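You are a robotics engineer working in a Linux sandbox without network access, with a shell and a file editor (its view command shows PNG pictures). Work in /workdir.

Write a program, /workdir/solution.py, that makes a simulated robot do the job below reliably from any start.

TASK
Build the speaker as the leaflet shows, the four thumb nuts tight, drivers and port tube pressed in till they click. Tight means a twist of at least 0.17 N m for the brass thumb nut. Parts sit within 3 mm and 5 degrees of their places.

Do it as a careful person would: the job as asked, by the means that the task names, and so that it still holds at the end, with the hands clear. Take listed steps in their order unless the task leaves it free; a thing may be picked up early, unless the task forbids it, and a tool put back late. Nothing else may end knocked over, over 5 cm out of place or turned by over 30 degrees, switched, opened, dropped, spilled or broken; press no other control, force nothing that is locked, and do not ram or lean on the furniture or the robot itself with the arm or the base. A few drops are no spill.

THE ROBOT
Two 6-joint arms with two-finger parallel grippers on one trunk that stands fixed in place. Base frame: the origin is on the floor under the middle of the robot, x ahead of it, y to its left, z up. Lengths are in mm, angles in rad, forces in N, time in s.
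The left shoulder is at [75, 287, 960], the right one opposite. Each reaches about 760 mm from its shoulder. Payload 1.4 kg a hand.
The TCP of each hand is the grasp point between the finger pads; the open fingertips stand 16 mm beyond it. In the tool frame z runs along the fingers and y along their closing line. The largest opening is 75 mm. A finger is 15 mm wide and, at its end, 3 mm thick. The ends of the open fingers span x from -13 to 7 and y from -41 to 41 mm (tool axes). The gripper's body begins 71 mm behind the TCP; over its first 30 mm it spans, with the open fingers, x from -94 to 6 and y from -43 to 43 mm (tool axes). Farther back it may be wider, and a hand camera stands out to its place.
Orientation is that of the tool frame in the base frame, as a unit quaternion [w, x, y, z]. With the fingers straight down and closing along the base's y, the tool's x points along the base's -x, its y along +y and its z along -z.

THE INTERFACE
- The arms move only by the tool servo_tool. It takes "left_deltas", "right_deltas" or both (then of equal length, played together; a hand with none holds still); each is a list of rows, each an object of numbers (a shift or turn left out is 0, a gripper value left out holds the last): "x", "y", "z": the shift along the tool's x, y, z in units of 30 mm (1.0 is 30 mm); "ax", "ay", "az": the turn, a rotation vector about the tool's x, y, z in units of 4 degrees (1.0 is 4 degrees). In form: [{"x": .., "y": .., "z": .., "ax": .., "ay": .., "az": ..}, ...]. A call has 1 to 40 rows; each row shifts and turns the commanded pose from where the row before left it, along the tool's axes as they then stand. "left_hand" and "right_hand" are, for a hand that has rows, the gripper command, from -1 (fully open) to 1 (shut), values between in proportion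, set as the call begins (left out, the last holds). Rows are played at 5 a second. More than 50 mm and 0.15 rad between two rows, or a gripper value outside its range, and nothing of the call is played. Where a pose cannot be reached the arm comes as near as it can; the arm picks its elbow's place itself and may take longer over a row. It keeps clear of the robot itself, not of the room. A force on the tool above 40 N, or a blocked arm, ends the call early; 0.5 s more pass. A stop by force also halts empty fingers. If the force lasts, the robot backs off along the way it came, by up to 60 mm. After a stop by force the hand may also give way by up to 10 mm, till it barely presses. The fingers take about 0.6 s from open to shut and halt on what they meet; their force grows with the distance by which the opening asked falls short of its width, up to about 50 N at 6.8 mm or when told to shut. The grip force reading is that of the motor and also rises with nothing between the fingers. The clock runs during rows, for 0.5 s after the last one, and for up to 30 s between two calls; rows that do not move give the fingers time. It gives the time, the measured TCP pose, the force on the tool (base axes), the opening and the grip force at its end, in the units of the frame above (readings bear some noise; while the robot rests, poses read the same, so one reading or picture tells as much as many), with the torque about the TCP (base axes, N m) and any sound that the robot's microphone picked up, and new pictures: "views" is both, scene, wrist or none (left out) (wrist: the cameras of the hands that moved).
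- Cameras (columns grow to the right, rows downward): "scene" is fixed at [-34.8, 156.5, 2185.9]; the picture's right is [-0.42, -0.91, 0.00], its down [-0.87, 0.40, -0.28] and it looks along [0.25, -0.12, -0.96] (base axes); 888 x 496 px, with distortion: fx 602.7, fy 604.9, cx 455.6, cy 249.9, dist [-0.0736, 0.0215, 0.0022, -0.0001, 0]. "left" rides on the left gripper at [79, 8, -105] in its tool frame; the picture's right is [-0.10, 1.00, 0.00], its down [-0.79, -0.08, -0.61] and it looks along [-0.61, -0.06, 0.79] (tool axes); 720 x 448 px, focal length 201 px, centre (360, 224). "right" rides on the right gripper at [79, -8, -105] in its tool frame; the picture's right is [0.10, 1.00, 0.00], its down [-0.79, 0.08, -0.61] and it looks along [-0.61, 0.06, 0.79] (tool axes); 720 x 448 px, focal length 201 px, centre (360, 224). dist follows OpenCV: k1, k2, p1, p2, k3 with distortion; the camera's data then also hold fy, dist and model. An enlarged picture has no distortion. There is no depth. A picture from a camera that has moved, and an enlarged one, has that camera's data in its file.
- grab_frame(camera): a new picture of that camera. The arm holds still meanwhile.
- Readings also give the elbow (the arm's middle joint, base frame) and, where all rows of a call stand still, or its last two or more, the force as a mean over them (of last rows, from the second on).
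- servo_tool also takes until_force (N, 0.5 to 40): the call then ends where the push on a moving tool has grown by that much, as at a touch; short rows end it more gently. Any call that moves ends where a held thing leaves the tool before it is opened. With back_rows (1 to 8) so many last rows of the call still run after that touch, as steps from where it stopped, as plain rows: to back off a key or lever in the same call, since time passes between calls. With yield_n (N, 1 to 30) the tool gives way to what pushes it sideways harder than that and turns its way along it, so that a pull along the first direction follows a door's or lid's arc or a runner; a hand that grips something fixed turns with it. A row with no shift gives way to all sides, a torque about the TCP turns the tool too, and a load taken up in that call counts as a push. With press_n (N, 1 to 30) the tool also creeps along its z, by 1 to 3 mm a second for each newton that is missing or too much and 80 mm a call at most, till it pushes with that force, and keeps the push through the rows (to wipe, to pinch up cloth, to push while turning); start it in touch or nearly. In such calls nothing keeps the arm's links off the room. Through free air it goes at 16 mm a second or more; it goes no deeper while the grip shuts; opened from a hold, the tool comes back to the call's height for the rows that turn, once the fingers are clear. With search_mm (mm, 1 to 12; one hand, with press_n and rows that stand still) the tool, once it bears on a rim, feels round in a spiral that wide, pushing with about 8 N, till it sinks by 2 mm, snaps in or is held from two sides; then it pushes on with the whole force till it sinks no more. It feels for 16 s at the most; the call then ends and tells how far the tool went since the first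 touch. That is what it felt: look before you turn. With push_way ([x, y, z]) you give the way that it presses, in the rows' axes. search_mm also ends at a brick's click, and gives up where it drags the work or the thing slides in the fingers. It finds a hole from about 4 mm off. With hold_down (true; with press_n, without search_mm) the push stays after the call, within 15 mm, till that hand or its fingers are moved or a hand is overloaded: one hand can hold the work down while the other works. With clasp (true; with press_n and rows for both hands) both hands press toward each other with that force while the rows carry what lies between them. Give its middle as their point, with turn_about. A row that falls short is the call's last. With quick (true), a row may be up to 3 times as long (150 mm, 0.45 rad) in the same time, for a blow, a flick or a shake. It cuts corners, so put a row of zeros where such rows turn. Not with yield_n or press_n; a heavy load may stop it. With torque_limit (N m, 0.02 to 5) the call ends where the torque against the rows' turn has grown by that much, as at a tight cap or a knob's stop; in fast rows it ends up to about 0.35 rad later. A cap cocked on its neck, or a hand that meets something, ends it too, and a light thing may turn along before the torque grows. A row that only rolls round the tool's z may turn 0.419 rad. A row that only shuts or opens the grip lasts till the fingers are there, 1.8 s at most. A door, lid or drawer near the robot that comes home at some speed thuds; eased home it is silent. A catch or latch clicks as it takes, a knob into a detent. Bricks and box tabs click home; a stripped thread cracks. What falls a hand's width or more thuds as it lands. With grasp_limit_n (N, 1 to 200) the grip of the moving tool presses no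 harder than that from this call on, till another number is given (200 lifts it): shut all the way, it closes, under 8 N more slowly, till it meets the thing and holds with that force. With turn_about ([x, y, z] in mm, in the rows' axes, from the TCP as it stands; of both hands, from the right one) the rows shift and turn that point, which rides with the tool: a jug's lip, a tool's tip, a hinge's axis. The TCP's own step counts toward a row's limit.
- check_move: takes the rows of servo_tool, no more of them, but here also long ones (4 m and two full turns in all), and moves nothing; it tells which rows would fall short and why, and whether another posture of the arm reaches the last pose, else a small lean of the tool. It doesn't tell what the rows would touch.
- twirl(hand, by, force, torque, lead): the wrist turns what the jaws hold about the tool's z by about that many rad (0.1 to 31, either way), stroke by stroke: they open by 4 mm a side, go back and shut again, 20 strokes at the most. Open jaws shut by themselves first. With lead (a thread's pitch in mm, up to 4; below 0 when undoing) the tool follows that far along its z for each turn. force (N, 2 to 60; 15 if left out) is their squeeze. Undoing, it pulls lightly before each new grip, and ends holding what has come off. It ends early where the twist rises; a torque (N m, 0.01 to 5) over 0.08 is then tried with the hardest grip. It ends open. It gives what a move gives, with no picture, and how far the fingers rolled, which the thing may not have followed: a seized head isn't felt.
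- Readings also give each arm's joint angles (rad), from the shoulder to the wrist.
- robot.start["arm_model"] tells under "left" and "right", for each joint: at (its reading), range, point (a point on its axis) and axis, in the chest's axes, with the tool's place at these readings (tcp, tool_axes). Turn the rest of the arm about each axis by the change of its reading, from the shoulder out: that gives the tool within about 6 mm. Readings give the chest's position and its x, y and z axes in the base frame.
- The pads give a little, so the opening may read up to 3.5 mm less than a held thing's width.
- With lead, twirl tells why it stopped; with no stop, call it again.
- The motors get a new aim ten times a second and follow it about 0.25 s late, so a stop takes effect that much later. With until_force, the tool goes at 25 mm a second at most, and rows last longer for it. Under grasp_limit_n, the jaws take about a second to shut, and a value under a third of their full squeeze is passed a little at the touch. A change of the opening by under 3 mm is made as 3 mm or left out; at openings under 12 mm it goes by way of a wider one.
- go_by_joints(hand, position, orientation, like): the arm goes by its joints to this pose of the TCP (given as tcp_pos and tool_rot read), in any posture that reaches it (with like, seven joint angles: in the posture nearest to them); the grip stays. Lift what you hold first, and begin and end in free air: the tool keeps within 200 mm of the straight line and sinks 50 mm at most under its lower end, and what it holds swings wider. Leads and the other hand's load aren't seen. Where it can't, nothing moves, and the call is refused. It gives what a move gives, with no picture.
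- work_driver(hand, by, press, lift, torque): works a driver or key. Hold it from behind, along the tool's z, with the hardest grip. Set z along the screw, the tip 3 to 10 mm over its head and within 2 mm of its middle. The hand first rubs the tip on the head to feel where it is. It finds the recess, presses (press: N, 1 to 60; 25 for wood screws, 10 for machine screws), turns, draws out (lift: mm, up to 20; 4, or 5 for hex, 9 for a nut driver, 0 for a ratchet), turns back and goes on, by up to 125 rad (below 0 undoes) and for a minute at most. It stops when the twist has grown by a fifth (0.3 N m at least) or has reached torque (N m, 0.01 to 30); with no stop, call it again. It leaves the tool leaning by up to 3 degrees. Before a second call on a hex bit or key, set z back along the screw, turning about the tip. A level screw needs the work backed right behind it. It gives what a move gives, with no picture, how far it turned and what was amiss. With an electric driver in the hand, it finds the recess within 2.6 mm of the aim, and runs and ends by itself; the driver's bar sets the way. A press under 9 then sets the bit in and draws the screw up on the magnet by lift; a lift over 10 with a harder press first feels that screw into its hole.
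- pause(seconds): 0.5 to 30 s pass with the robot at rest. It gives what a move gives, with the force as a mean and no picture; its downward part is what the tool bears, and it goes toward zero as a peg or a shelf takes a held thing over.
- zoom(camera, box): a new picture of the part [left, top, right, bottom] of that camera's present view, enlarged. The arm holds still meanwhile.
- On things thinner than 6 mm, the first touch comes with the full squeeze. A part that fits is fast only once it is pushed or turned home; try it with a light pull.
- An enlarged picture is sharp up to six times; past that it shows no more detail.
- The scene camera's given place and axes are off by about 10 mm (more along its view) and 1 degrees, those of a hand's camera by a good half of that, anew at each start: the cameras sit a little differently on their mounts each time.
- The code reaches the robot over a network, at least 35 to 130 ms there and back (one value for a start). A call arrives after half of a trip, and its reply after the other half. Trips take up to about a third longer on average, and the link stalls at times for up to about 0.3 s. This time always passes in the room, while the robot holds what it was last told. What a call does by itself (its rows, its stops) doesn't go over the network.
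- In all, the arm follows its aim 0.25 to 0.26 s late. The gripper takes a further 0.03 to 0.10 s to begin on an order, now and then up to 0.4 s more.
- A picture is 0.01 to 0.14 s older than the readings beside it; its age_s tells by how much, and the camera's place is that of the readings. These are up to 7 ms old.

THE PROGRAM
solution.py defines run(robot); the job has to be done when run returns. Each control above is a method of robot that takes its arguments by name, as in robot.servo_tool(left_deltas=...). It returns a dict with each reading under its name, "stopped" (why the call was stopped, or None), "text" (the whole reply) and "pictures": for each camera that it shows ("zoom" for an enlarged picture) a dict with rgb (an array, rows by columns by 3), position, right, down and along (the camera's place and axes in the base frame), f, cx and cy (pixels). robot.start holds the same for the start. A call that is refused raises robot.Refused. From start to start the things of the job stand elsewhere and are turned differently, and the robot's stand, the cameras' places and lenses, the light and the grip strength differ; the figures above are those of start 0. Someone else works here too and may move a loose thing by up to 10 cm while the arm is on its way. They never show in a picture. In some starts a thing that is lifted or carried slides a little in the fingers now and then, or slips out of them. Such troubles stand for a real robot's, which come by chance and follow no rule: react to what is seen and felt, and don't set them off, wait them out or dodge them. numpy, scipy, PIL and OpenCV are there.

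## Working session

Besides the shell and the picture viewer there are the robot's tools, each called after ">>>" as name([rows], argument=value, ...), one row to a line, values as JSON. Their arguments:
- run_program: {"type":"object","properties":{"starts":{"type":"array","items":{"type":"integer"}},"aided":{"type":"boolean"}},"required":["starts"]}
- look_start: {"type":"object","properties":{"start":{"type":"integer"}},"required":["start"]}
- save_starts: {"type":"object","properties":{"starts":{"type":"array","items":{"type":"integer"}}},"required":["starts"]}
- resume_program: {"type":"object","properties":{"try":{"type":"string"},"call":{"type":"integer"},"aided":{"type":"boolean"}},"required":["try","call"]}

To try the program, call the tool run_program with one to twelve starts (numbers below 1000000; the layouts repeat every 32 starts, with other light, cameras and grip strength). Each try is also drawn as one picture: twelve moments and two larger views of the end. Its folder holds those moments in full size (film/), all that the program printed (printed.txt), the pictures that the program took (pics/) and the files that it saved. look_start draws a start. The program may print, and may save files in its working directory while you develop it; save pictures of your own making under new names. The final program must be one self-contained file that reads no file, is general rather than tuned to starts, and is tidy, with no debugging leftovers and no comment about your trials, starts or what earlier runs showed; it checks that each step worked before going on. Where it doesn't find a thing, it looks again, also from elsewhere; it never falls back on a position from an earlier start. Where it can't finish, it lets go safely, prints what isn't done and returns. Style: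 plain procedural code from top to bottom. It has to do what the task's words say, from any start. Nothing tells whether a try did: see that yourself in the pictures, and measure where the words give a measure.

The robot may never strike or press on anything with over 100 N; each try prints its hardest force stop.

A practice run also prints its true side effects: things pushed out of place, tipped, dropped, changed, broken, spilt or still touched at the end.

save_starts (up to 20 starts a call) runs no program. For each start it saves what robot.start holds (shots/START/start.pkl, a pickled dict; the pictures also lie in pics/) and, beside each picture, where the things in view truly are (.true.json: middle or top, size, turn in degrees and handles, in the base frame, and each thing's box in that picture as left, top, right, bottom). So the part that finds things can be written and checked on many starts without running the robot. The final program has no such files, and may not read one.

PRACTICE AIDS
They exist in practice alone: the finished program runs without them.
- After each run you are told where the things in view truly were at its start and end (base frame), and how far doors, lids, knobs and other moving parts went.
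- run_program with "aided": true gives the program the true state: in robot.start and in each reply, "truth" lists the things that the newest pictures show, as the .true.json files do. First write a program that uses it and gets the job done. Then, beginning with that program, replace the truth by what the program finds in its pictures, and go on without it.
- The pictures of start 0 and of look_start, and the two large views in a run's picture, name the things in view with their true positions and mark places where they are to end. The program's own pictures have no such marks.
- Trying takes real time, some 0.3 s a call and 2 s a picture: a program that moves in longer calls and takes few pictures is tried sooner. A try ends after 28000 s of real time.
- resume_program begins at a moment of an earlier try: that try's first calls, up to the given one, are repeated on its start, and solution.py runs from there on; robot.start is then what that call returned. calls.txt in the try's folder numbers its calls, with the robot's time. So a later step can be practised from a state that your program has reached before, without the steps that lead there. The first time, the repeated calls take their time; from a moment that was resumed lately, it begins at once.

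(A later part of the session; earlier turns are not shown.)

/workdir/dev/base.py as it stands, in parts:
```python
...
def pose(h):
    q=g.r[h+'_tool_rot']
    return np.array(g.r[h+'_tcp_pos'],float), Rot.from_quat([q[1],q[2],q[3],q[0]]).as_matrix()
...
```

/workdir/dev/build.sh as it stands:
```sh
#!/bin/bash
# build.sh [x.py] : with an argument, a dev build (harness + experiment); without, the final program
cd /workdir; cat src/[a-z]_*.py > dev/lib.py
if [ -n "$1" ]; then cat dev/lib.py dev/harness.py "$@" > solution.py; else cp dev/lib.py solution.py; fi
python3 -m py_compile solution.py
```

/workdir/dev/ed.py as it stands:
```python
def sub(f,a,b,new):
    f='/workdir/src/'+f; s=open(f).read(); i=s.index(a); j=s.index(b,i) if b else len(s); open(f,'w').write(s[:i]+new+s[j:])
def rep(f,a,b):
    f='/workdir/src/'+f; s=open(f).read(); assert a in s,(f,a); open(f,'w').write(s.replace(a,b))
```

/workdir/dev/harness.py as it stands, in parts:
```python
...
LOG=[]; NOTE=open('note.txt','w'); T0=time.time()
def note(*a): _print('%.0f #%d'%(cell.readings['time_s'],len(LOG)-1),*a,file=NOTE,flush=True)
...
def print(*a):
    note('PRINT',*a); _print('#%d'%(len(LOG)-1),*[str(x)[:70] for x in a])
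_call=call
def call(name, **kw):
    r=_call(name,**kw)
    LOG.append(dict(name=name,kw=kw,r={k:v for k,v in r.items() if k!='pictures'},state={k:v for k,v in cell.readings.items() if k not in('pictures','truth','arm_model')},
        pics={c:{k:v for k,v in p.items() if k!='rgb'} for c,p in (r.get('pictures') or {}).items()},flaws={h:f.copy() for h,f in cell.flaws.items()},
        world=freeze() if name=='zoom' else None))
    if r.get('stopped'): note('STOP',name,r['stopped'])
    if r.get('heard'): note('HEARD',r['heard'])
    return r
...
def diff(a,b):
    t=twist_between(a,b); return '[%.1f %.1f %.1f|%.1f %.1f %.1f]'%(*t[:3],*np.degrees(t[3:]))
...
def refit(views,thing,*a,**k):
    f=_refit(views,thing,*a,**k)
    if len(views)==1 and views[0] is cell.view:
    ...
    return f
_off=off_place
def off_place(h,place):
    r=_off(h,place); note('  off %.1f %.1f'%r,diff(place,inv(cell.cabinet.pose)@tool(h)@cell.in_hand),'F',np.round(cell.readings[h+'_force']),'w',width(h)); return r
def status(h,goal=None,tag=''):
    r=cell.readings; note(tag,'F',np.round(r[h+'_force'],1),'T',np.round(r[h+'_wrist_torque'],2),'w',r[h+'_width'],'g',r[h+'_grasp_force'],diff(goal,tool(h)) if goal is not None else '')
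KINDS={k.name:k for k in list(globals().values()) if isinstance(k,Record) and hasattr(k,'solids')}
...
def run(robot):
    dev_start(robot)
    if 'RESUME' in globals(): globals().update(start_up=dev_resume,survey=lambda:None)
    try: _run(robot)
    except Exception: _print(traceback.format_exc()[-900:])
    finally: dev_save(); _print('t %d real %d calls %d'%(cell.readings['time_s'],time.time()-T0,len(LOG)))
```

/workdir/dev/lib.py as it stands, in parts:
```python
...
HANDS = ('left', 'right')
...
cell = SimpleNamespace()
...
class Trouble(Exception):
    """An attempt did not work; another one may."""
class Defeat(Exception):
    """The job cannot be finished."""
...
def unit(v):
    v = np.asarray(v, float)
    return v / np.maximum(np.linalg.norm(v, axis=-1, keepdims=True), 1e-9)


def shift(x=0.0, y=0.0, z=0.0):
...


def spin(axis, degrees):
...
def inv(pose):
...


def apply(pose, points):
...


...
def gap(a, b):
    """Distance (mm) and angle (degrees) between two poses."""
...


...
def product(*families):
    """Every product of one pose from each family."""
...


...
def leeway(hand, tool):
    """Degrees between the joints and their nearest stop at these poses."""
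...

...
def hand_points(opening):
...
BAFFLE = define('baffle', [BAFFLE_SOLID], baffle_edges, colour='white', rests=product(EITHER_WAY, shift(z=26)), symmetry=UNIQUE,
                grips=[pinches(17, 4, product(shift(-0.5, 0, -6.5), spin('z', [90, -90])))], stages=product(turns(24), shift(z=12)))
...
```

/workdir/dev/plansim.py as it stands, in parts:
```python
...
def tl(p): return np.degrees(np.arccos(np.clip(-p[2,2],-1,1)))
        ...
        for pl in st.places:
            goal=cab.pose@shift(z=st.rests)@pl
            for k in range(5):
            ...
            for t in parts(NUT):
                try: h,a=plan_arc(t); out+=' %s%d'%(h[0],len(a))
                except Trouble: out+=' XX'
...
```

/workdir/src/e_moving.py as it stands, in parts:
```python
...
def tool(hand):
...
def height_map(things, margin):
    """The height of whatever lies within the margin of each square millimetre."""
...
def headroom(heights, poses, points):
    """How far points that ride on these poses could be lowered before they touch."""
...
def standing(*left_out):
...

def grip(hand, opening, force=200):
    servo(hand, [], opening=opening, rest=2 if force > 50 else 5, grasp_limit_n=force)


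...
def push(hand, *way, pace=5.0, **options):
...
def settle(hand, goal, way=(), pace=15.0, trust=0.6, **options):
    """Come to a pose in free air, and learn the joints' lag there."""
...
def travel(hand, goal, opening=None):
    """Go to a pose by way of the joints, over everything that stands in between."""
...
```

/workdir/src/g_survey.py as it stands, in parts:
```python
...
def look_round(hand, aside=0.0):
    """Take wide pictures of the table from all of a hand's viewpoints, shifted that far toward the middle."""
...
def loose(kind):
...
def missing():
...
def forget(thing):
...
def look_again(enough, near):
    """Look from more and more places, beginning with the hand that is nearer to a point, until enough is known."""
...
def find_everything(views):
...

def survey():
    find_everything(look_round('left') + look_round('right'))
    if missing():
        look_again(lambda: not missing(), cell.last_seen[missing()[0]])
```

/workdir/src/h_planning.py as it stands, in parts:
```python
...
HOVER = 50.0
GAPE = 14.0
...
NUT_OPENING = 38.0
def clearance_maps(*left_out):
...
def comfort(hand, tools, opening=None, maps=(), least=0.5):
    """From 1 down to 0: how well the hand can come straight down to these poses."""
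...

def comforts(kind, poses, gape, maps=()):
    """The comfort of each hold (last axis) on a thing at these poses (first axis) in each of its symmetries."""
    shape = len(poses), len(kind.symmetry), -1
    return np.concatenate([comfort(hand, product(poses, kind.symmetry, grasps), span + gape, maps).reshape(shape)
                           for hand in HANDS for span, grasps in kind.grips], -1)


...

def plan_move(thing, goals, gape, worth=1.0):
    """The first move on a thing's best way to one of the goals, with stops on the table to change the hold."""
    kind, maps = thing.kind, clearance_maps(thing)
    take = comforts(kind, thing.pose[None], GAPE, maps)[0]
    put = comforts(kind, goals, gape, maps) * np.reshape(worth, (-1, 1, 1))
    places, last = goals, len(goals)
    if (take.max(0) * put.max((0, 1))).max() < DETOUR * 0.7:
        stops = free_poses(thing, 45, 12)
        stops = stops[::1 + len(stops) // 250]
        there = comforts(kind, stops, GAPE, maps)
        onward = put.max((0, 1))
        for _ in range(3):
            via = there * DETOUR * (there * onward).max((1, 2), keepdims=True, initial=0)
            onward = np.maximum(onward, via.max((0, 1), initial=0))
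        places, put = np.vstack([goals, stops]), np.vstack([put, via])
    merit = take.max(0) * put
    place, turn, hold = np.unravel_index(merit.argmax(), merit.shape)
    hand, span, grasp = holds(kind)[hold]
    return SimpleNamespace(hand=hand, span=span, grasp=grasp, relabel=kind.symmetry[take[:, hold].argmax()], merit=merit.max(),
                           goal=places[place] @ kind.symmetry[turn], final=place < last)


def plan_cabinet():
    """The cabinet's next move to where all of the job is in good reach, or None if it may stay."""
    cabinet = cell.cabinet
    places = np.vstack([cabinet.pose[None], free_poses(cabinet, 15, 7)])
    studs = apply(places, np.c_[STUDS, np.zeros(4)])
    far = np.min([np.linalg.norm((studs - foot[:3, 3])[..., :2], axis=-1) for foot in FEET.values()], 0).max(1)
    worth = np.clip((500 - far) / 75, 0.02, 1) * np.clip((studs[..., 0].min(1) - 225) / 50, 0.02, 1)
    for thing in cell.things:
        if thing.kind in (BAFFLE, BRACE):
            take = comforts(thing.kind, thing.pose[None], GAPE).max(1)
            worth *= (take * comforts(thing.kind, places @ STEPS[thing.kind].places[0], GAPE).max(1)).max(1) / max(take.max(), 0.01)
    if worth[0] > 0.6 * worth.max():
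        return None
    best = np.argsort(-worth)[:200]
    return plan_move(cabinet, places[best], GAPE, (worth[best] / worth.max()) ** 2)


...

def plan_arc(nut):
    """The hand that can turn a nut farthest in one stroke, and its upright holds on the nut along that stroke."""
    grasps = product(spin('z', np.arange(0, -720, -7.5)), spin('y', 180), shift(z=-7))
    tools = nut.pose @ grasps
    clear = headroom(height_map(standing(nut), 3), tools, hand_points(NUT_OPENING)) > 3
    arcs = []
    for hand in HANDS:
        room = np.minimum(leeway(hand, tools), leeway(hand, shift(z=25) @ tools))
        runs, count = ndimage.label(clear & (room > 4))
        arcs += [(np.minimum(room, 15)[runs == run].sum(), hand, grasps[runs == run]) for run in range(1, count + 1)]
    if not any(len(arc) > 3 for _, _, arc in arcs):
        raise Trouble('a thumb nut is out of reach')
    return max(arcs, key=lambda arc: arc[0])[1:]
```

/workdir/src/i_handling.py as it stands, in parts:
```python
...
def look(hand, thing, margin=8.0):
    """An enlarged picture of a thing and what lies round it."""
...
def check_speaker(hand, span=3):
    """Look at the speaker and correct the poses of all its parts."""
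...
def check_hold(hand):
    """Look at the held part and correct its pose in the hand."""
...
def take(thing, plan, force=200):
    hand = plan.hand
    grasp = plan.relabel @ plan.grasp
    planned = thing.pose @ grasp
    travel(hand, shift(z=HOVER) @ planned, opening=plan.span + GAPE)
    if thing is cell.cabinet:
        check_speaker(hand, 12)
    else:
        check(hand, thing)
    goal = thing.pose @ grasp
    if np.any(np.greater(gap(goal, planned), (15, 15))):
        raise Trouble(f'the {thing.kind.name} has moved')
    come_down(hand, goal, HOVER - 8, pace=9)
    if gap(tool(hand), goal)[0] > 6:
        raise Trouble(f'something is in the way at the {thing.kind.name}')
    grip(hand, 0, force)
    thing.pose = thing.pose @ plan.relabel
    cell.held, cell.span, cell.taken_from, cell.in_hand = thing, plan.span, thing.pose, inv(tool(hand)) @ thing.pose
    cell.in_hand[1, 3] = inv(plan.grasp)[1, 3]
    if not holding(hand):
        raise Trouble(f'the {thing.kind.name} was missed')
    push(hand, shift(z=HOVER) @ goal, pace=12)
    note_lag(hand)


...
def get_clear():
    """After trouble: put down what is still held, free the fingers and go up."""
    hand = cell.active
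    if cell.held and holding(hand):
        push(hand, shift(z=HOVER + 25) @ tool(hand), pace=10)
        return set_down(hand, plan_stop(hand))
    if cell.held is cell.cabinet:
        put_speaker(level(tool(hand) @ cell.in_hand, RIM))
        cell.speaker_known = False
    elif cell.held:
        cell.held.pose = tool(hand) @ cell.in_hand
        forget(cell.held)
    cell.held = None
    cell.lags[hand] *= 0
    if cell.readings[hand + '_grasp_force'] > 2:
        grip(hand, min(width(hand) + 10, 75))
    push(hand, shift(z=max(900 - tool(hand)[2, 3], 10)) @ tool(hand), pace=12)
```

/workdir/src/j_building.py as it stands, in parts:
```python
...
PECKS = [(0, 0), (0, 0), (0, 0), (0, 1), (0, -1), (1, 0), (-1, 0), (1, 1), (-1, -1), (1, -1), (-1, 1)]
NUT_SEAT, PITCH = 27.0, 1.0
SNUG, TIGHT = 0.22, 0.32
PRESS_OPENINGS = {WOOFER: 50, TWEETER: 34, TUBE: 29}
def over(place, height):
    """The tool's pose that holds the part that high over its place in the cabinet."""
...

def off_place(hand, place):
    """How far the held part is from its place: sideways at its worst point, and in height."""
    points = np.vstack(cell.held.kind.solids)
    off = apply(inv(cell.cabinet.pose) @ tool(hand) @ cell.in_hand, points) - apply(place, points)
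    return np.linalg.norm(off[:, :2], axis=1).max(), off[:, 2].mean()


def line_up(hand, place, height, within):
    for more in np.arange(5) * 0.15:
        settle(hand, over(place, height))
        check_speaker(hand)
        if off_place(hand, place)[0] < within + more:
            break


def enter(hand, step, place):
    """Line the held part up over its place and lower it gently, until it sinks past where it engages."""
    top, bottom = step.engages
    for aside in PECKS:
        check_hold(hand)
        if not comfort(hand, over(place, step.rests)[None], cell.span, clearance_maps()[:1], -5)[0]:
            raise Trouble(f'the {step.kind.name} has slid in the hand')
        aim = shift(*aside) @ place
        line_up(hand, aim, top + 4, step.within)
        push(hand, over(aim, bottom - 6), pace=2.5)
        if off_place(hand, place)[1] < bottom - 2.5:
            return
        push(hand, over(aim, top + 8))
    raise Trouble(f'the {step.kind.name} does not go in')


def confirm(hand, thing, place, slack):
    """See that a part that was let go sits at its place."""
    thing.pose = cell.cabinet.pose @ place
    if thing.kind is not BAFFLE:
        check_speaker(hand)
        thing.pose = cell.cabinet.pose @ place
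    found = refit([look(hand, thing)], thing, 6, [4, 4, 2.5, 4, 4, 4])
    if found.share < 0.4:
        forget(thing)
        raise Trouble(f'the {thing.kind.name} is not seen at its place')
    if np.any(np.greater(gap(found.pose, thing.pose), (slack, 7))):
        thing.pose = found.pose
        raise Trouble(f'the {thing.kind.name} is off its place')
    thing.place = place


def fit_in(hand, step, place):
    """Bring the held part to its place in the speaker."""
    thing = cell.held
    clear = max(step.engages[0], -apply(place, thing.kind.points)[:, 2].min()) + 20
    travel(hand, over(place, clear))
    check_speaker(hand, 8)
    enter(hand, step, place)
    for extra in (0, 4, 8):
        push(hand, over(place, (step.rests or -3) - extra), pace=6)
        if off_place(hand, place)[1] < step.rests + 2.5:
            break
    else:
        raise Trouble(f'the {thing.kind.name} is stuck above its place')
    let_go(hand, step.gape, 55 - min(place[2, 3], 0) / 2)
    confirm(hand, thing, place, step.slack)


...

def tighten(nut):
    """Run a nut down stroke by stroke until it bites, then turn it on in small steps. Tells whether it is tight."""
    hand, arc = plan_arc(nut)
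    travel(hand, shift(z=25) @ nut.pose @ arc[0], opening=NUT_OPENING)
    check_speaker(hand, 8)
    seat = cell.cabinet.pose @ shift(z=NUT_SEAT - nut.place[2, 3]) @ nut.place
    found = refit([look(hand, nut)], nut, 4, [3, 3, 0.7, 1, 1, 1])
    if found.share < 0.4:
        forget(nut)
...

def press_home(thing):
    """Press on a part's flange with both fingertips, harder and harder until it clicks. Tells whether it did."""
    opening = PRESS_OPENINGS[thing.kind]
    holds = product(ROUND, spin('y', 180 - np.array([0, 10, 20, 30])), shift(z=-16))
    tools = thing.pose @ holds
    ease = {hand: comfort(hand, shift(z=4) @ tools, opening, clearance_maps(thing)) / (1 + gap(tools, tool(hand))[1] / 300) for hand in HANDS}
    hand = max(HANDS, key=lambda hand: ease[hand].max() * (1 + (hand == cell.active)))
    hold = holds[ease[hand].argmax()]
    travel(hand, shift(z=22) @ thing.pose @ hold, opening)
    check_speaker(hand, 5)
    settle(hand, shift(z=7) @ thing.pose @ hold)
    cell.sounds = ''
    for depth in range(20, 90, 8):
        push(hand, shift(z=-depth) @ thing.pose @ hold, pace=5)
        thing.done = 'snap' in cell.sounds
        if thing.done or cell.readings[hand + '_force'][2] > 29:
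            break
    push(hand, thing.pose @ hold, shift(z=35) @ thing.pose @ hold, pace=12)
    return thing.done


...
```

```bash
cd /workdir/dev; python3 - <<'E'
from ed import *
# ---- moving
rep('e_moving.py','''def grip(hand, opening''','''def renew_aim(hand):
    """A stop leaves the commanded pose unknown by some mm; in free air, set it outright."""
    aim = cell.aims[hand]
    call('go_by_joints', hand=hand, position=aim[:3, 3].tolist(), like=list(cell.readings[hand + '_joint angles']),
         orientation=np.roll(Rotation.from_matrix(aim[:3, :3]).as_quat(), 1).tolist())


def grip(hand, opening''')
rep('i_handling.py','''        push(hand, shift(z=HOVER + 25) @ tool(hand), pace=10)
        return''','''        push(hand, shift(z=HOVER + 25) @ tool(hand), pace=10)
        renew_aim(hand)
        return''')
rep('i_handling.py','''10)) @ tool(hand), pace=12)
''','''10)) @ tool(hand), pace=12)
    renew_aim(hand)
''')
# ---- planning
sub('h_planning.py','def plan_arc(nut)',None,'''def plan_arc(nut):
    """The hand that can turn a nut farthest in one stroke, and its holds on the nut along that stroke."""
    heights = height_map(standing(nut), 3)
    arcs = []
    for lean in (0, 10, 20, 30):
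        grasps = product(shift(z=-5), spin('z', np.arange(0, -720, -7.5)), spin('y', 180 - lean), shift(z=-12))
        tools = nut.pose @ grasps
        clear = headroom(heights, tools, hand_points(NUT_OPENING)) > 2
        for hand in HANDS:
            room = np.minimum(leeway(hand, tools), leeway(hand, shift(z=25) @ tools))
            runs, count = ndimage.label(clear & (room > 4))
            arcs += [(np.minimum(room, 15)[runs == run].sum() * (1 - lean / 60), hand, grasps[runs == run])
                     for run in range(1, count + 1) if np.sum(runs == run) > 5]
    if not arcs:
        raise Trouble('a thumb nut is out of reach')
    return max(arcs, key=lambda arc: arc[0])[1:]


''')
rep('h_planning.py','np.clip((500 - far) / 75, 0.02, 1)','np.clip((560 - far) / 120, 0.02, 1)')
sub('h_planning.py','def plan_move(','    put = comforts','''def plan_move(thing, goals, gape, worth=1.0):
    """The first move on a thing's best way to one of the goals, with stops on the table to change the hold."""
    kind, maps = thing.kind, clearance_maps(thing)
    for take_gape, least in ((GAPE, 0.5), (8, 0.5), (5, -6)):
        take = comforts(kind, thing.pose[None], take_gape, maps, least)[0]
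        if take.max() > 0.2:
            break
''')
rep('h_planning.py','def comforts(kind, poses, gape, maps=()):','def comforts(kind, poses, gape, maps=(), least=0.5):')
rep('h_planning.py','span + gape, maps).reshape(shape)','span + gape, maps, least).reshape(shape)')
rep('h_planning.py','goal=places[place] @ kind.symmetry[turn], final=place < last)','opening=min(span + take_gape, 75), goal=places[place] @ kind.symmetry[turn], final=place < last)')
rep('i_handling.py','opening=plan.span + GAPE)','opening=plan.opening)')
# ---- building
sub('j_building.py','PECKS =','NUT_SEAT','''ASIDES = np.mgrid[-5:5:41j, -5:5:41j].reshape(2, -1).T
''')
rep('j_building.py','SNUG, TIGHT = 0.22, 0.32','SNUG, TIGHT = 0.25, 0.42')
sub('j_building.py','def off_place(','def confirm(','''def off_place(hand, place):
    """How far the middle of the held part is from its place, along the cabinet's axes."""
    centre = cell.held.kind.middle
    return apply(inv(cell.cabinet.pose) @ tool(hand) @ cell.in_hand, centre) - apply(place, centre)


def line_up(hand, place, height, within):
    for more in np.arange(5) * 0.2:
        settle(hand, over(place, height))
        if np.hypot(*off_place(hand, place)[:2]) < within + more:
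            break


def look_and_line_up(hand, step, place):
    check_hold(hand)
    if not comfort(hand, over(place, step.rests)[None], cell.span, clearance_maps()[:1], -5)[0]:
        raise Trouble(f'the {step.kind.name} has slid in the hand')
    settle(hand, over(place, step.engages[0] + 4))
    check_speaker(hand)


def enter(hand, step, place):
    """Lower the held part gently where it is likeliest to go in, and so on, until it sinks past where it engages."""
    top, bottom = step.engages
    sight = (inv(cell.cabinet.pose) @ tool(hand))[:2, 1]
    across = ASIDES @ unit(sight)
    chance = (1 + ((ASIDES ** 2).sum(1) + across ** 2) / 8) ** -2.5
    for peck in range(24):
        aim = shift(*ASIDES[chance.argmax()]) @ place
        if peck % 4 == 0:
            look_and_line_up(hand, step, aim)
        if peck % 4 or np.hypot(*off_place(hand, aim)[:2]) > step.within:
            line_up(hand, aim, top + 4, step.within)
        above = off_place(hand, place)
        push(hand, over(aim, bottom - 6), pace=2.5)
        below = off_place(hand, place)
        if below[2] < bottom - 2.5:
            return
        for tried in (above, below):
            chance *= 1 - 0.55 * np.exp(-((ASIDES - tried[:2]) ** 2).sum(1) / step.within ** 2)
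        push(hand, over(aim, top + 8), pace=12, rest=0)
    raise Trouble(f'the {step.kind.name} does not go in')


''')
sub('j_building.py','def confirm(','def fit_in(','''def confirm(hand, thing, place, slack):
    """See that a part that was let go sits at its place."""
    thing.pose = cell.cabinet.pose @ place
    if thing.kind is not BAFFLE:
        check_speaker(hand)
        thing.pose = cell.cabinet.pose @ place
    view = look(hand, thing)
    seated = refit([view], thing, 3, [3, 3, 0.3, 0.3, 0.3, 3])
    found = refit([view], thing, 9, [6, 6, 4, 8, 8, 8])
    found = seated if seated.share > 0.8 * found.share else found
    if found.share < 0.4:
        forget(thing)
        raise Trouble(f'the {thing.kind.name} is not seen at its place')
    if np.any(np.greater(gap(found.pose, thing.pose), (slack, 5))):
        thing.pose = found.pose
        raise Trouble(f'the {thing.kind.name} is off its place')
    thing.place = place


''')
rep('j_building.py','''        if off_place(hand, place)[1] < step.rests + 2.5:
            break
''','''        if off_place(hand, place)[2] < step.rests + 2.5:
            break
        check_hold(hand)
''')
sub('j_building.py','def tighten(','def press_home(','''def hover_at(nut):
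    """Bring the better hand over a nut and see how high the nut stands. Gives the hand and its holds along a stroke."""
    hand, arc = plan_arc(nut)
    travel(hand, shift(z=25) @ nut.pose @ arc[0], opening=NUT_OPENING)
    check_speaker(hand, 8)
    if refit([look(hand, nut)], nut, 4, [3, 3, 2, 1, 1, 1]).share < 0.4:
        forget(nut)
        raise Trouble('a thumb nut is gone from its stud')
    settle(hand, nut.pose @ arc[0])
    return hand, arc


def run_down(nut):
    """Turn a nut stroke by stroke until it bites."""
    hand, arc = hover_at(nut)
    for _ in range(int(8 * 48 / len(arc))):
        tools = nut.pose @ arc
        bites = push(hand, tools[0], *tools[::2], pace=32, opening=0, rest=0, quick=True, torque_limit=SNUG)
        reached = gap(tools, tool(hand))[1].argmin()
        nut.place = shift(z=-min(reached / 48 * PITCH, nut.place[2, 3] - NUT_SEAT)) @ nut.place
        nut.pose = cell.cabinet.pose @ nut.place
        if bites:
            break
        push(hand, tools[reached], *tools[reached:0:-3], tools[0], pace=48, opening=NUT_OPENING, rest=0, quick=True)
    grip(hand, NUT_OPENING)
    push(hand, shift(z=25) @ tool(hand), pace=12, rest=0)
    renew_aim(hand)


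def tighten(nut):
    """Run a nut down, then turn it on in small steps, reading the twist at rest. Tells whether it is tight."""
    run_down(nut)
    hand, arc = hover_at(nut)
    grip(hand, 0)
    for grasp in arc[1:9]:
        push(hand, nut.pose @ grasp, pace=10, rest=2)
        nut.done = cell.readings[hand + '_wrist_torque'][2] > TIGHT
        if nut.done:
            break
    grip(hand, NUT_OPENING)
    push(hand, shift(z=30) @ tool(hand), pace=12)
    found = refit([look(hand, nut)], nut, 4, [3, 3, 3, 1, 1, 1])
    nut.done &= (inv(cell.cabinet.pose) @ found.pose)[2, 3] < NUT_SEAT + 2.5
    return nut.done


''')
sub('g_survey.py','def survey():',None,'''def survey():
    for aside in (0, 30, -25):
        try:
            find_everything(look_round('left', aside) + look_round('right', aside))
            break
        except Trouble as trouble:
            print(f'{trouble}; looking again')
            del cell.things[1:]
    else:
        raise Defeat('the work place was not recognised')
    if missing():
        look_again(lambda: not missing(), cell.last_seen[missing()[0]])


''')
s=open('harness.py').read()
s=s.replace("note('  off %.1f %.1f'%r,diff(","note('  off',diff(")
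s=s.replace("    r=_off(h,place); note(","    r=_off(h,place)\n    if getattr(cell,'noted',None)==len(LOG): return r\n    cell.noted=len(LOG); note(")
open('harness.py','w').write(s)
s=open('plansim.py').read()
s=s.replace("            goal=cab.pose@","            if not loose(kind): out+='?'; continue\n            goal=cab.pose@").replace("out+=' %s%d'%(h[0],len(a))","out+=' %s%d/%d'%(h[0],len(a),tl(a[0]))")
open('plansim.py','w').write(s)
E
./build.sh dev/x0.py; (OMP_NUM_THREADS=1 python3 plansim.py $(seq 0 15) > /tmp/p0.txt 2>&1 &  OMP_NUM_THREADS=1 python3 plansim.py $(seq 16 31) > /tmp/p1.txt 2>&1; wait); cat /tmp/p0.txt /tmp/p1.txt | sed 's/l32\/0\|r32\/0\|l33\/0\|r33\/0/./g'
```

```text
 0 [l7 0.91>(321 78 -90)] CRl21(7) PAl14(3)l7(9) BRl7(9) BAl7(9) NUr7(9)r29(5)r7(9)r37(4) . . . . WOr29(5)r7(9) TWr15(7) TUr37(2) 4s
 1 [r7 0.99>(316 -23 -90)] CRl14(6) PAl7(3)l7(9) BRl7(9) BAl7(9) NUr7(9)r7(9)r7(9)r22(6) . . . . WOr7(9)r7(9) TWr7(8) TUr37(2) 5s
 2 [l7 0.96>(372 80 -120)] CRl14(6) PAl0(3)l7(9) BRl7(9) BAl14(8) NUr7(9)r45(3)r7(9)r45(3) . . . . WOr37(4)r7(8) TWr22(6) TUr12>r45(4) 4s
 3 [l7 0.98>(325 56 -90)] CRl14(6) PAl7(3)l7(9) BRl7(9) BAl14(8) NUr7(9)r29(5)r7(9)r7>l15(8) . . . . WOr22(6)r7(9) TWr15(8) TUr4>r45(4) 6s
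 4 [r7 0.91>(328 34 -90)] CRl21(7) PAl14(3)l6(9) BRl7(9) BAl7(9) NUr7(7)r22(6)r7(9)r29(5) . . . . WOr14(7)r7(9) TWr7(9) TUr37(2) 5s
 5 [r7 0.81>(355 -92 105)] CRl21(3) PAr21(2)l7(9) BRl6(8) BAl0(7) NUr7(9)r7(9)r7(9)r0>r44(3) . . . . WOr14(7)r7(9) TWr7(9) TUr19>r45(4) 7s
 6 [l14 0.81>(393 6 -75)] CRl21(7) PAl7(3)l14(8) BRl7(9) BAl7(9) NUl7>r7(9)l7(9)r7(9)r0>l44(3) . . . r30/10 WOr7(7)r29(5) TWr7(8) TUr4>r45(4) 9s
 7 [r14 0.83>(320 -15 -90)] CRl14(6) PAl7(3)l7(9) BRl7(9) BAl7(9) NUr7(9)r7(8)r7(9)r14(6) . . . . WOr7(8)r7(9) TWr7(9) TUr37(2) 4s
 8 [l7 0.75>(474 88 -120)] CRl27(3) PAl0(3)l7(9) BRl14(8) BAl21(7) NUr22(7)l45(3)r22(7)r9>l29(5) r30/10 l30/10 l17/29 . WOr29>l7(8)r29(5) TWl7(7) TUr45(4) 4s
 9 [r7 0.99>(343 -62 -75)] CRl21(7) PAl7(3)l6(8) BRl7(9) BAl14(8) NUr14(8)r7(8)r15(8)r29(5) . . . . WOr7(9)r7(9) TWr22(7) TUr4>r45(4) 4s
10 [r0 0.91>(390 -107 -75)] CRl14(6) PAl14(3)l0>r7(9) BRl14(6) BAl42(3) NUr7(8)r30(2)r7(9)r7(8) . . . . WOr7(9)r7(9) TWr7(9) TUr4>r45(4) 6s
11 [r27 0.58>(409 28 -90)] CRl21(6) PAl7(3)l7(9) BRl7(9) BAl27(5) NUr7(9)r29(5)r7(9)r45(2) . . . . WOr37(4)r22(7) TWr22(6) TUr4>r45(3) 4s
12 [l14 0.84>(363 29 -120)] CRl21(7) PAl0(3)l7(9) BRl7(9) BAl7(9) NUr7(9)r37(4)r7(9)? . . . WOr29(5)r7(9) TWr45(3) TUr4>r45(4) 4s
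13 [l14 0.73>(390 88 -135)] CRl21(7) PAl14(3)l7(9) BRl7(9) BAl14(8) NUr7(9)r0>l7(9)r7(9)r7>l15(8) . . . l30/10 WOr37(4)r7(8) TWr29(5) TUr45(2) 7s
14 [l7 0.98>(379 123 -120)] CRl21(7) PAl0(3)l7(9) BRl7(9) BAl7(9) NUl7(7)l7(9)r7(9)r14>l7(9) . r31/0 . . WOl14(7)r14(7) TWl29(5) TUr4>r45(4) 6s
15 [l14 0.54>(435 88 -135)] CRl0>l21(7) PAl14(3)l7(9) BRl7(9) BAl21(7) NUr7(9)l45(3)r32>r7(9)r7>l44(3) l31/10 . l18/29 . WOr45(3)r22(6) TWr37(4) TUr44>r7(9) 9s
16 [l7 0.91>(326 -22 -90)] CRl14(6) PAl14(3)l7(9) BRl7(9) BAl7(9) NUr7(9)r7(8)r7(9)r22(6) . . . . WOr7(9)r7(9) TWr7(9) TUr19>r45(4) 4s
17  CRl21(7) PAl7(3)l14(6) BRl7(9) BAl7(8) NUr7(8)r7(8)r7(9)r22(5) . . . . WOr7(7)r7(9) TWr7(9) TUr2>r45(4) 2s
18 [l7 0.99>(325 73 -90)] CRl21(7) PAl0(3)l6(9) BRl7(9) BAl7(9) NUl0(5)r29(5)r7(9)r37(4) . . . . WOr29(5)r7(9) TWr22(7) TUr12>r45(4) 4s
19 [r21 0.62>(365 28 -90)] CRl14(6) PAl7(3)l7(9) BRl7(9) BAl21(7) NUr7(9)r29(5)r7(9)r37(4) . . . . WOr37(4)r7(9) TWr37(3) TUr37(2) 3s
20 [l7 0.96>(318 32 -90)] CRl14(6) PAl14(3)l7(9) BRl7(9) BAl7(9) NUr7(9)r22(6)r7(9)r29(5) . . . . WOr7(7)r7(9) TWr7(9) TUr4>r45(4) 5s
21 [r7 0.99>(388 -107 180)] CRr14(6) PAr14(3)l14(8) BRl27(5) BAl27(6) NUr7(9)r22(6)r7(9)r7(8) r20/29 . r26/20 . WOr7(8)r7(9) TWr7(9) TUr4>r45(3) 4s
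22 [l7 0.97>(429 75 -90)] CRl21(7) PAl7(3)l7(9) BRl7(9) BAl14(8) NUr7(8)r45(3)r7(9)r7>l7(9) r25/20 . . r31/0 WOr37(4)r22(7) TWl7(9) TUr9>r45(4) 6s
23 [r7 0.98>(399 -77 -75)] CRl21(7) PAl7(3)l7>r7(9) BRl6(6) BAl27(5) NUr7(9)r7(9)r15(8)r29(5) . r31/0 . . WOr29(5)r7(9) TWr7(9) TUr19>r45(4) 5s
24 [r27 0.62>(415 -69 -90)] CRl14(6) PAl7(3)l34(4) BRl21(5) BAl34(5) NUr7(9)r7(8)r29(4)r29(5) r31/0 . l31/10 . WOr22(6)r45(3) TWr7(9) TUr19>r45(4) 3s
25 [r14 0.82>(414 3 -90)] CRl14(2) PAl7(3)l14(8) BRl7(8) BAl27(5) NUr7(9)r45(1)r7(9)r45(2) . . . . WOr29(5)r22(7) TWr7(7) TUr12>r45(4) 7s
26 [r7 0.98>(315 -77 -90)] CRl7>l14(6) PAl7(3)l14(7) BRl7(9) BAl14(8) NUr7(9)r15(8)r7(9)r7(9) . . . . WOr22(7)r7(9) TWr7(9) TUr2>r45(4) 7s
27 [r7 0.98>(326 -61 -90)] CRl21(5) PAl7(3)l14(8) BRl7(9) BAl14(8) NUr7(9)r7(9)r7(9)r29(2) . . . . WOr7(8)r7(9) TWr7(9) TUr2>r45(4) 6s
28 [l7 0.99>(324 88 -90)] CRl7>l21(7) PAl7(3)l7(9) BRl7(9) BAl7(8) NUr7(9)r37(4)r22(5)r37(3) . . . . WOr29(5)r7(9) TWr22(7) TUr37(2) 6s
29 [l7 0.96>(421 138 -120)] CRl14(6) PAl0(3)l7(9) BRl7(9) BAl7(9) NUr7(9)l7(7)r7(9)r14>l44(3) l31/10 r31/10 . . WOl7(9)r29(5) TWl22(6) TUr37(2) 12s
30 [l7 0.97>(355 23 -75)] CRl21(7) PAl0(3)l7(9) BRl7(9) BAl7(9) NUr7(9)r7(7)r7(9)r29(5) . r31/0 . . WOl7(8)r7(9) TWr7(8) TUr2>r45(4) 4s
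31 [l7 0.98>(328 69 -90)] CRl7>l21(7) PAl7(3)l7(9) BRl7(9) BAl14(8) NUr29(5)r29(5)r7(9)r37(4) . . . . WOr22(6)r7(9) TWr15(8) TUr37(2) 6s
```

```bash
cd /workdir; sed -i "s/finally: dev_save(); _print('t %d real %d calls %d'%(cell.readings\['time_s'\],time.time()-T0,len(LOG)))/finally: dev_save(); _print('t %d real %d from %s'%(cell.readings['time_s'],time.time()-T0,time.strftime('%H:%M',time.gmtime(T0))))/" dev/harness.py; tail -3 dev/harness.py; sed -i "s/    note('PRINT',\*a); _print('#%d'%(len(LOG)-1),\*\[str(x)\[:70\] for x in a\])/    note('PRINT',*a); t=str(a[0])[:60]\n    if t!=getattr(cell,'said',None): _print('#%d'%(len(LOG)-1),t)\n    cell.said=t/" dev/harness.py; dev/build.sh dev/x0.py
```

```text
    try: _run(robot)
    except Exception: _print(traceback.format_exc()[-900:])
    finally: dev_save(); _print('t %d real %d from %s'%(cell.readings['time_s'],time.time()-T0,time.strftime('%H:%M',time.gmtime(T0))))
```

>>> run_program(starts=[1,5,8,14])

```text
start 1: the program ran to its end; ended at 1221 s after 579 calls; force stops 0; side effects: none; picture: runs/030_start1/film.png
truly, at the start (base frame, mm): speaker cabinet middle [419.0, -57.0, 794.0], turned -95.0 degrees; crossover middle [419.0, 215.0, 768.0], turned 160.0 degrees; window brace middle [393.0, 363.0, 782.0], turned -85.0 degrees; damping pad middle [313.0, 356.0, 768.0], turned -77.0 degrees; damping pad middle [319.0, 261.0, 768.0], turned 80.0 degrees; speaker baffle middle [518.0, 289.0, 768.0], turned -85.0 degrees; woofer middle [506.0, -288.0, 768.0], turned 44.0 degrees; woofer middle [356.0, -392.0, 768.0], turned 99.0 degrees; tweeter middle [553.0, -184.0, 753.0], turned 91.0 degrees; port tube middle [561.0, -492.0, 765.0], turned 138.0 degrees; brass thumb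 nut middle [322.0, -258.0, 755.0], turned 3.0 degrees; brass thumb nut middle [407.0, -298.0, 755.0], turned -144.0 degrees; brass thumb nut middle [424.0, -510.0, 755.0], turned -87.0 degrees; brass thumb nut middle [579.0, -409.0, 755.0], turned 133.0 degrees; cabinet parts board middle [431.0, 281.0, 753.0], turned -85.0 degrees; driver parts board middle [450.0, -388.0, 746.0], turned -93.0 degrees
truly, at the end (base frame, mm): speaker cabinet middle [319.0, -26.0, 794.0], turned -91.0 degrees; crossover middle [319.0, 11.0, 769.0], turned -91.0 degrees; window brace middle [319.0, -33.0, 789.0], turned 179.0 degrees; damping pad middle [319.0, -85.0, 775.0], turned -91.0 degrees; damping pad middle [321.0, 60.0, 775.0], turned 89.0 degrees; speaker baffle middle [319.0, -34.0, 831.0], turned -91.0 degrees; woofer middle [320.0, 49.0, 826.0], turned 47.0 degrees; woofer middle [319.0, -65.0, 826.0], turned 85.0 degrees; tweeter middle [320.0, -8.0, 833.0], turned 140.0 degrees; port tube middle [318.0, -126.0, 819.0], turned -110.0 degrees; brass thumb nut middle [357.0, -159.0, 844.0], turned -23.0 degrees; brass thumb nut middle [280.0, 90.0, 844.0], turned 42.0 degrees; brass thumb nut middle [277.0, -158.0, 844.0], turned -99.0 degrees; brass thumb nut middle [360.0, 89.0, 844.0], turned 149.0 degrees; cabinet parts board middle [431.0, 281.0, 753.0], turned -85.0 degrees; driver parts board middle [451.0, -388.0, 746.0], turned -93.0 degrees
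#237 the thumb nut is stuck above its place; trying again
#579 The speaker is built.
t 1221 real 1377 from 18:54

start 5: the program ran to its end; ended at 1189 s after 572 calls; force stops 0; side effects: none; picture: runs/030_start5/film.png
truly, at the start (base frame, mm): speaker cabinet middle [321.0, -102.0, 794.0], turned 96.0 degrees; crossover middle [352.0, 207.0, 767.0], turned -92.0 degrees; window brace middle [373.0, 296.0, 782.0], turned -89.0 degrees; damping pad middle [293.0, 270.0, 768.0], turned 1.0 degrees; damping pad middle [283.0, 188.0, 768.0], turned 174.0 degrees; speaker baffle middle [492.0, 214.0, 768.0], turned -89.0 degrees; woofer middle [578.0, -365.0, 760.0], turned 60.0 degrees; woofer middle [353.0, -510.0, 768.0], turned -126.0 degrees; tweeter middle [359.0, -378.0, 761.0], turned 87.0 degrees; port tube middle [471.0, -530.0, 767.0], turned -67.0 degrees; brass thumb nut middle [271.0, -312.0, 755.0], turned 33.0 degrees; brass thumb nut middle [324.0, -322.0, 755.0], turned -72.0 degrees; brass thumb nut middle [249.0, -356.0, 755.0], turned 98.0 degrees; brass thumb nut middle [214.0, -537.0, 751.0], turned -90.0 degrees; driver parts board middle [395.0, -412.0, 746.0], turned -90.0 degrees; cabinet parts board middle [404.0, 212.0, 753.0], turned -89.0 degrees
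truly, at the end (base frame, mm): speaker cabinet middle [307.0, -79.0, 794.0], turned -89.0 degrees; crossover middle [306.0, -43.0, 769.0], turned -89.0 degrees; window brace middle [307.0, -85.0, 789.0], turned 0.0 degrees; damping pad middle [309.0, -136.0, 775.0], turned 91.0 degrees; damping pad middle [307.0, 7.0, 775.0], turned 91.0 degrees; speaker baffle middle [307.0, -88.0, 831.0], turned -89.0 degrees; woofer middle [306.0, -5.0, 826.0], turned 100.0 degrees; woofer middle [307.0, -119.0, 826.0], turned -56.0 degrees; tweeter middle [307.0, -62.0, 833.0], turned -115.0 degrees; port tube middle [308.0, -180.0, 819.0], turned -62.0 degrees; brass thumb nut middle [265.0, 36.0, 844.0], turned -60.0 degrees; brass thumb nut middle [348.0, -211.0, 844.0], turned 82.0 degrees; brass thumb nut middle [268.0, -212.0, 844.0], turned -129.0 degrees; brass thumb nut middle [345.0, 37.0, 844.0], turned 118.0 degrees; driver parts board middle [395.0, -412.0, 746.0], turned -90.0 degrees; blue plug middle [502.0, 444.0, 747.0], turned -90.0 degrees
#536 the port tube has slid in the hand; trying again
#572 The speaker is built.
t 1189 real 1360 from 18:54

start 8: the program ran to its end; ended at 1163 s after 535 calls; force stops 0; side effects: none; picture: runs/030_start8/film.png
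truly, at the start (base frame, mm): speaker cabinet middle [493.0, 88.0, 794.0], turned -173.0 degrees; crossover middle [431.0, 221.0, 761.0], turned 14.0 degrees; window brace middle [448.0, 471.0, 782.0], turned -86.0 degrees; damping pad middle [368.0, 488.0, 768.0], turned -114.0 degrees; damping pad middle [362.0, 349.0, 768.0], turned 96.0 degrees; speaker baffle middle [572.0, 395.0, 768.0], turned -86.0 degrees; woofer middle [585.0, -146.0, 768.0], turned 38.0 degrees; woofer middle [510.0, -253.0, 768.0], turned 30.0 degrees; tweeter middle [390.0, -69.0, 753.0], turned -114.0 degrees; port tube middle [484.0, -355.0, 765.0], turned -119.0 degrees; brass thumb nut middle [527.0, -71.0, 747.0], turned 173.0 degrees; brass thumb nut middle [481.0, -170.0, 755.0], turned 56.0 degrees; brass thumb nut middle [652.0, -296.0, 755.0], turned 51.0 degrees; brass thumb nut middle [591.0, -251.0, 755.0], turned 175.0 degrees; cabinet parts board middle [484.0, 389.0, 753.0], turned -86.0 degrees; driver parts board middle [506.0, -262.0, 746.0], turned -90.0 degrees
truly, at the end (base frame, mm): speaker cabinet middle [464.0, 104.0, 794.0], turned -119.0 degrees; crossover middle [482.0, 136.0, 769.0], turned -119.0 degrees; window brace middle [462.0, 98.0, 789.0], turned 151.0 degrees; damping pad middle [436.0, 53.0, 775.0], turned -119.0 degrees; damping pad middle [506.0, 178.0, 775.0], turned -119.0 degrees; speaker baffle middle [461.0, 97.0, 831.0], turned -119.0 degrees; woofer middle [585.0, -146.0, 768.0], turned 38.0 degrees; woofer middle [510.0, -253.0, 768.0], turned 30.0 degrees; tweeter middle [390.0, -69.0, 753.0], turned -114.0 degrees; port tube middle [468.0, -347.0, 765.0], turned 161.0 degrees; brass thumb nut middle [486.0, 224.0, 850.0],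 turned -51.0 degrees; brass thumb nut middle [435.0, -31.0, 844.0], turned -6.0 degrees; brass thumb nut middle [556.0, 186.0, 844.0], turned 157.0 degrees; brass thumb nut middle [365.0, 8.0, 844.0], turned 147.0 degrees; cabinet parts board middle [484.0, 389.0, 753.0], turned -86.0 degrees
#166 stopped in row 6 (right hand): the held thing left the tool;
#188 the thumb nut is stuck above its place; trying again
#494 a thumb nut is out of reach; trying again
#532 Giving up: it did not work in 12 attempts
#535 Not done: thumb nut, thumb nut, woofer, woofer, tweeter, por
t 1162 real 1275 from 18:54

start 14: the program ran to its end; ended at 651 s after 309 calls; force stops 0; side effects: none; picture: runs/030_start14/film.png
truly, at the start (base frame, mm): speaker cabinet middle [407.0, 132.0, 794.0], turned 153.0 degrees; crossover middle [357.0, 395.0, 770.0], turned -94.0 degrees; window brace middle [365.0, 514.0, 782.0], turned -94.0 degrees; damping pad middle [282.0, 475.0, 768.0], turned 65.0 degrees; damping pad middle [278.0, 342.0, 768.0], turned 158.0 degrees; speaker baffle middle [477.0, 421.0, 768.0], turned -94.0 degrees; woofer middle [302.0, -166.0, 768.0], turned -174.0 degrees; woofer middle [514.0, -217.0, 768.0], turned -18.0 degrees; tweeter middle [441.0, -118.0, 761.0], turned 130.0 degrees; port tube middle [527.0, -292.0, 765.0], turned -74.0 degrees; brass thumb nut middle [324.0, -96.0, 755.0], turned -95.0 degrees; brass thumb nut middle [332.0, -52.0, 747.0], turned -141.0 degrees; brass thumb nut middle [496.0, -362.0, 750.0], turned 115.0 degrees; brass thumb nut middle [456.0, -302.0, 755.0], turned -62.0 degrees; cabinet parts board middle [389.0, 428.0, 753.0], turned -94.0 degrees; driver parts board middle [395.0,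 -212.0, 746.0], turned -90.0 degrees
truly, at the end (base frame, mm): speaker cabinet middle [379.0, 133.0, 794.0], turned -120.0 degrees; crossover middle [397.0, 165.0, 769.0], turned -121.0 degrees; window brace middle [376.0, 127.0, 789.0], turned 149.0 degrees; damping pad middle [348.0, 84.0, 775.0], turned 60.0 degrees; damping pad middle [423.0, 207.0, 775.0], turned 59.0 degrees; speaker baffle middle [374.0, 126.0, 831.0], turned -120.0 degrees; woofer middle [302.0, -166.0, 768.0], turned -174.0 degrees; woofer middle [514.0, -217.0, 768.0], turned -18.0 degrees; tweeter middle [441.0, -118.0, 761.0], turned 130.0 degrees; port tube middle [499.0, -303.0, 765.0], turned -162.0 degrees; brass thumb nut middle [346.0, -1.0, 850.0], turned -78.0 degrees; brass thumb nut middle [332.0, -52.0, 747.0], turned -141.0 degrees; brass thumb nut middle [277.0, 40.0, 850.0], turned -172.0 degrees; brass thumb nut middle [403.0, 253.0, 850.0], turned 20.0 degrees; cabinet parts board middle [389.0, 427.0, 753.0], turned -94.0 degrees; driver parts board middle [395.0, -212.0, 746.0], turned -90.0 degrees
#139 the thumb nut is not where it was; trying again
#163 the thumb nut is stuck above its place; trying again
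#197 something is in the way at the thumb nut; trying again
#203 the thumb nut is not where it was; trying again
#210 something is in the way at the thumb nut; trying again
#218 stopped in row 6 (right hand): the held thing left the tool;
#273 no way was found to bring a thumb nut to its place; trying a
#306 Giving up: it did not work in 12 attempts
#309 Not done: thumb nut, thumb nut, thumb nut, thumb nut, woofer
t 650 real 644 from 18:54
```

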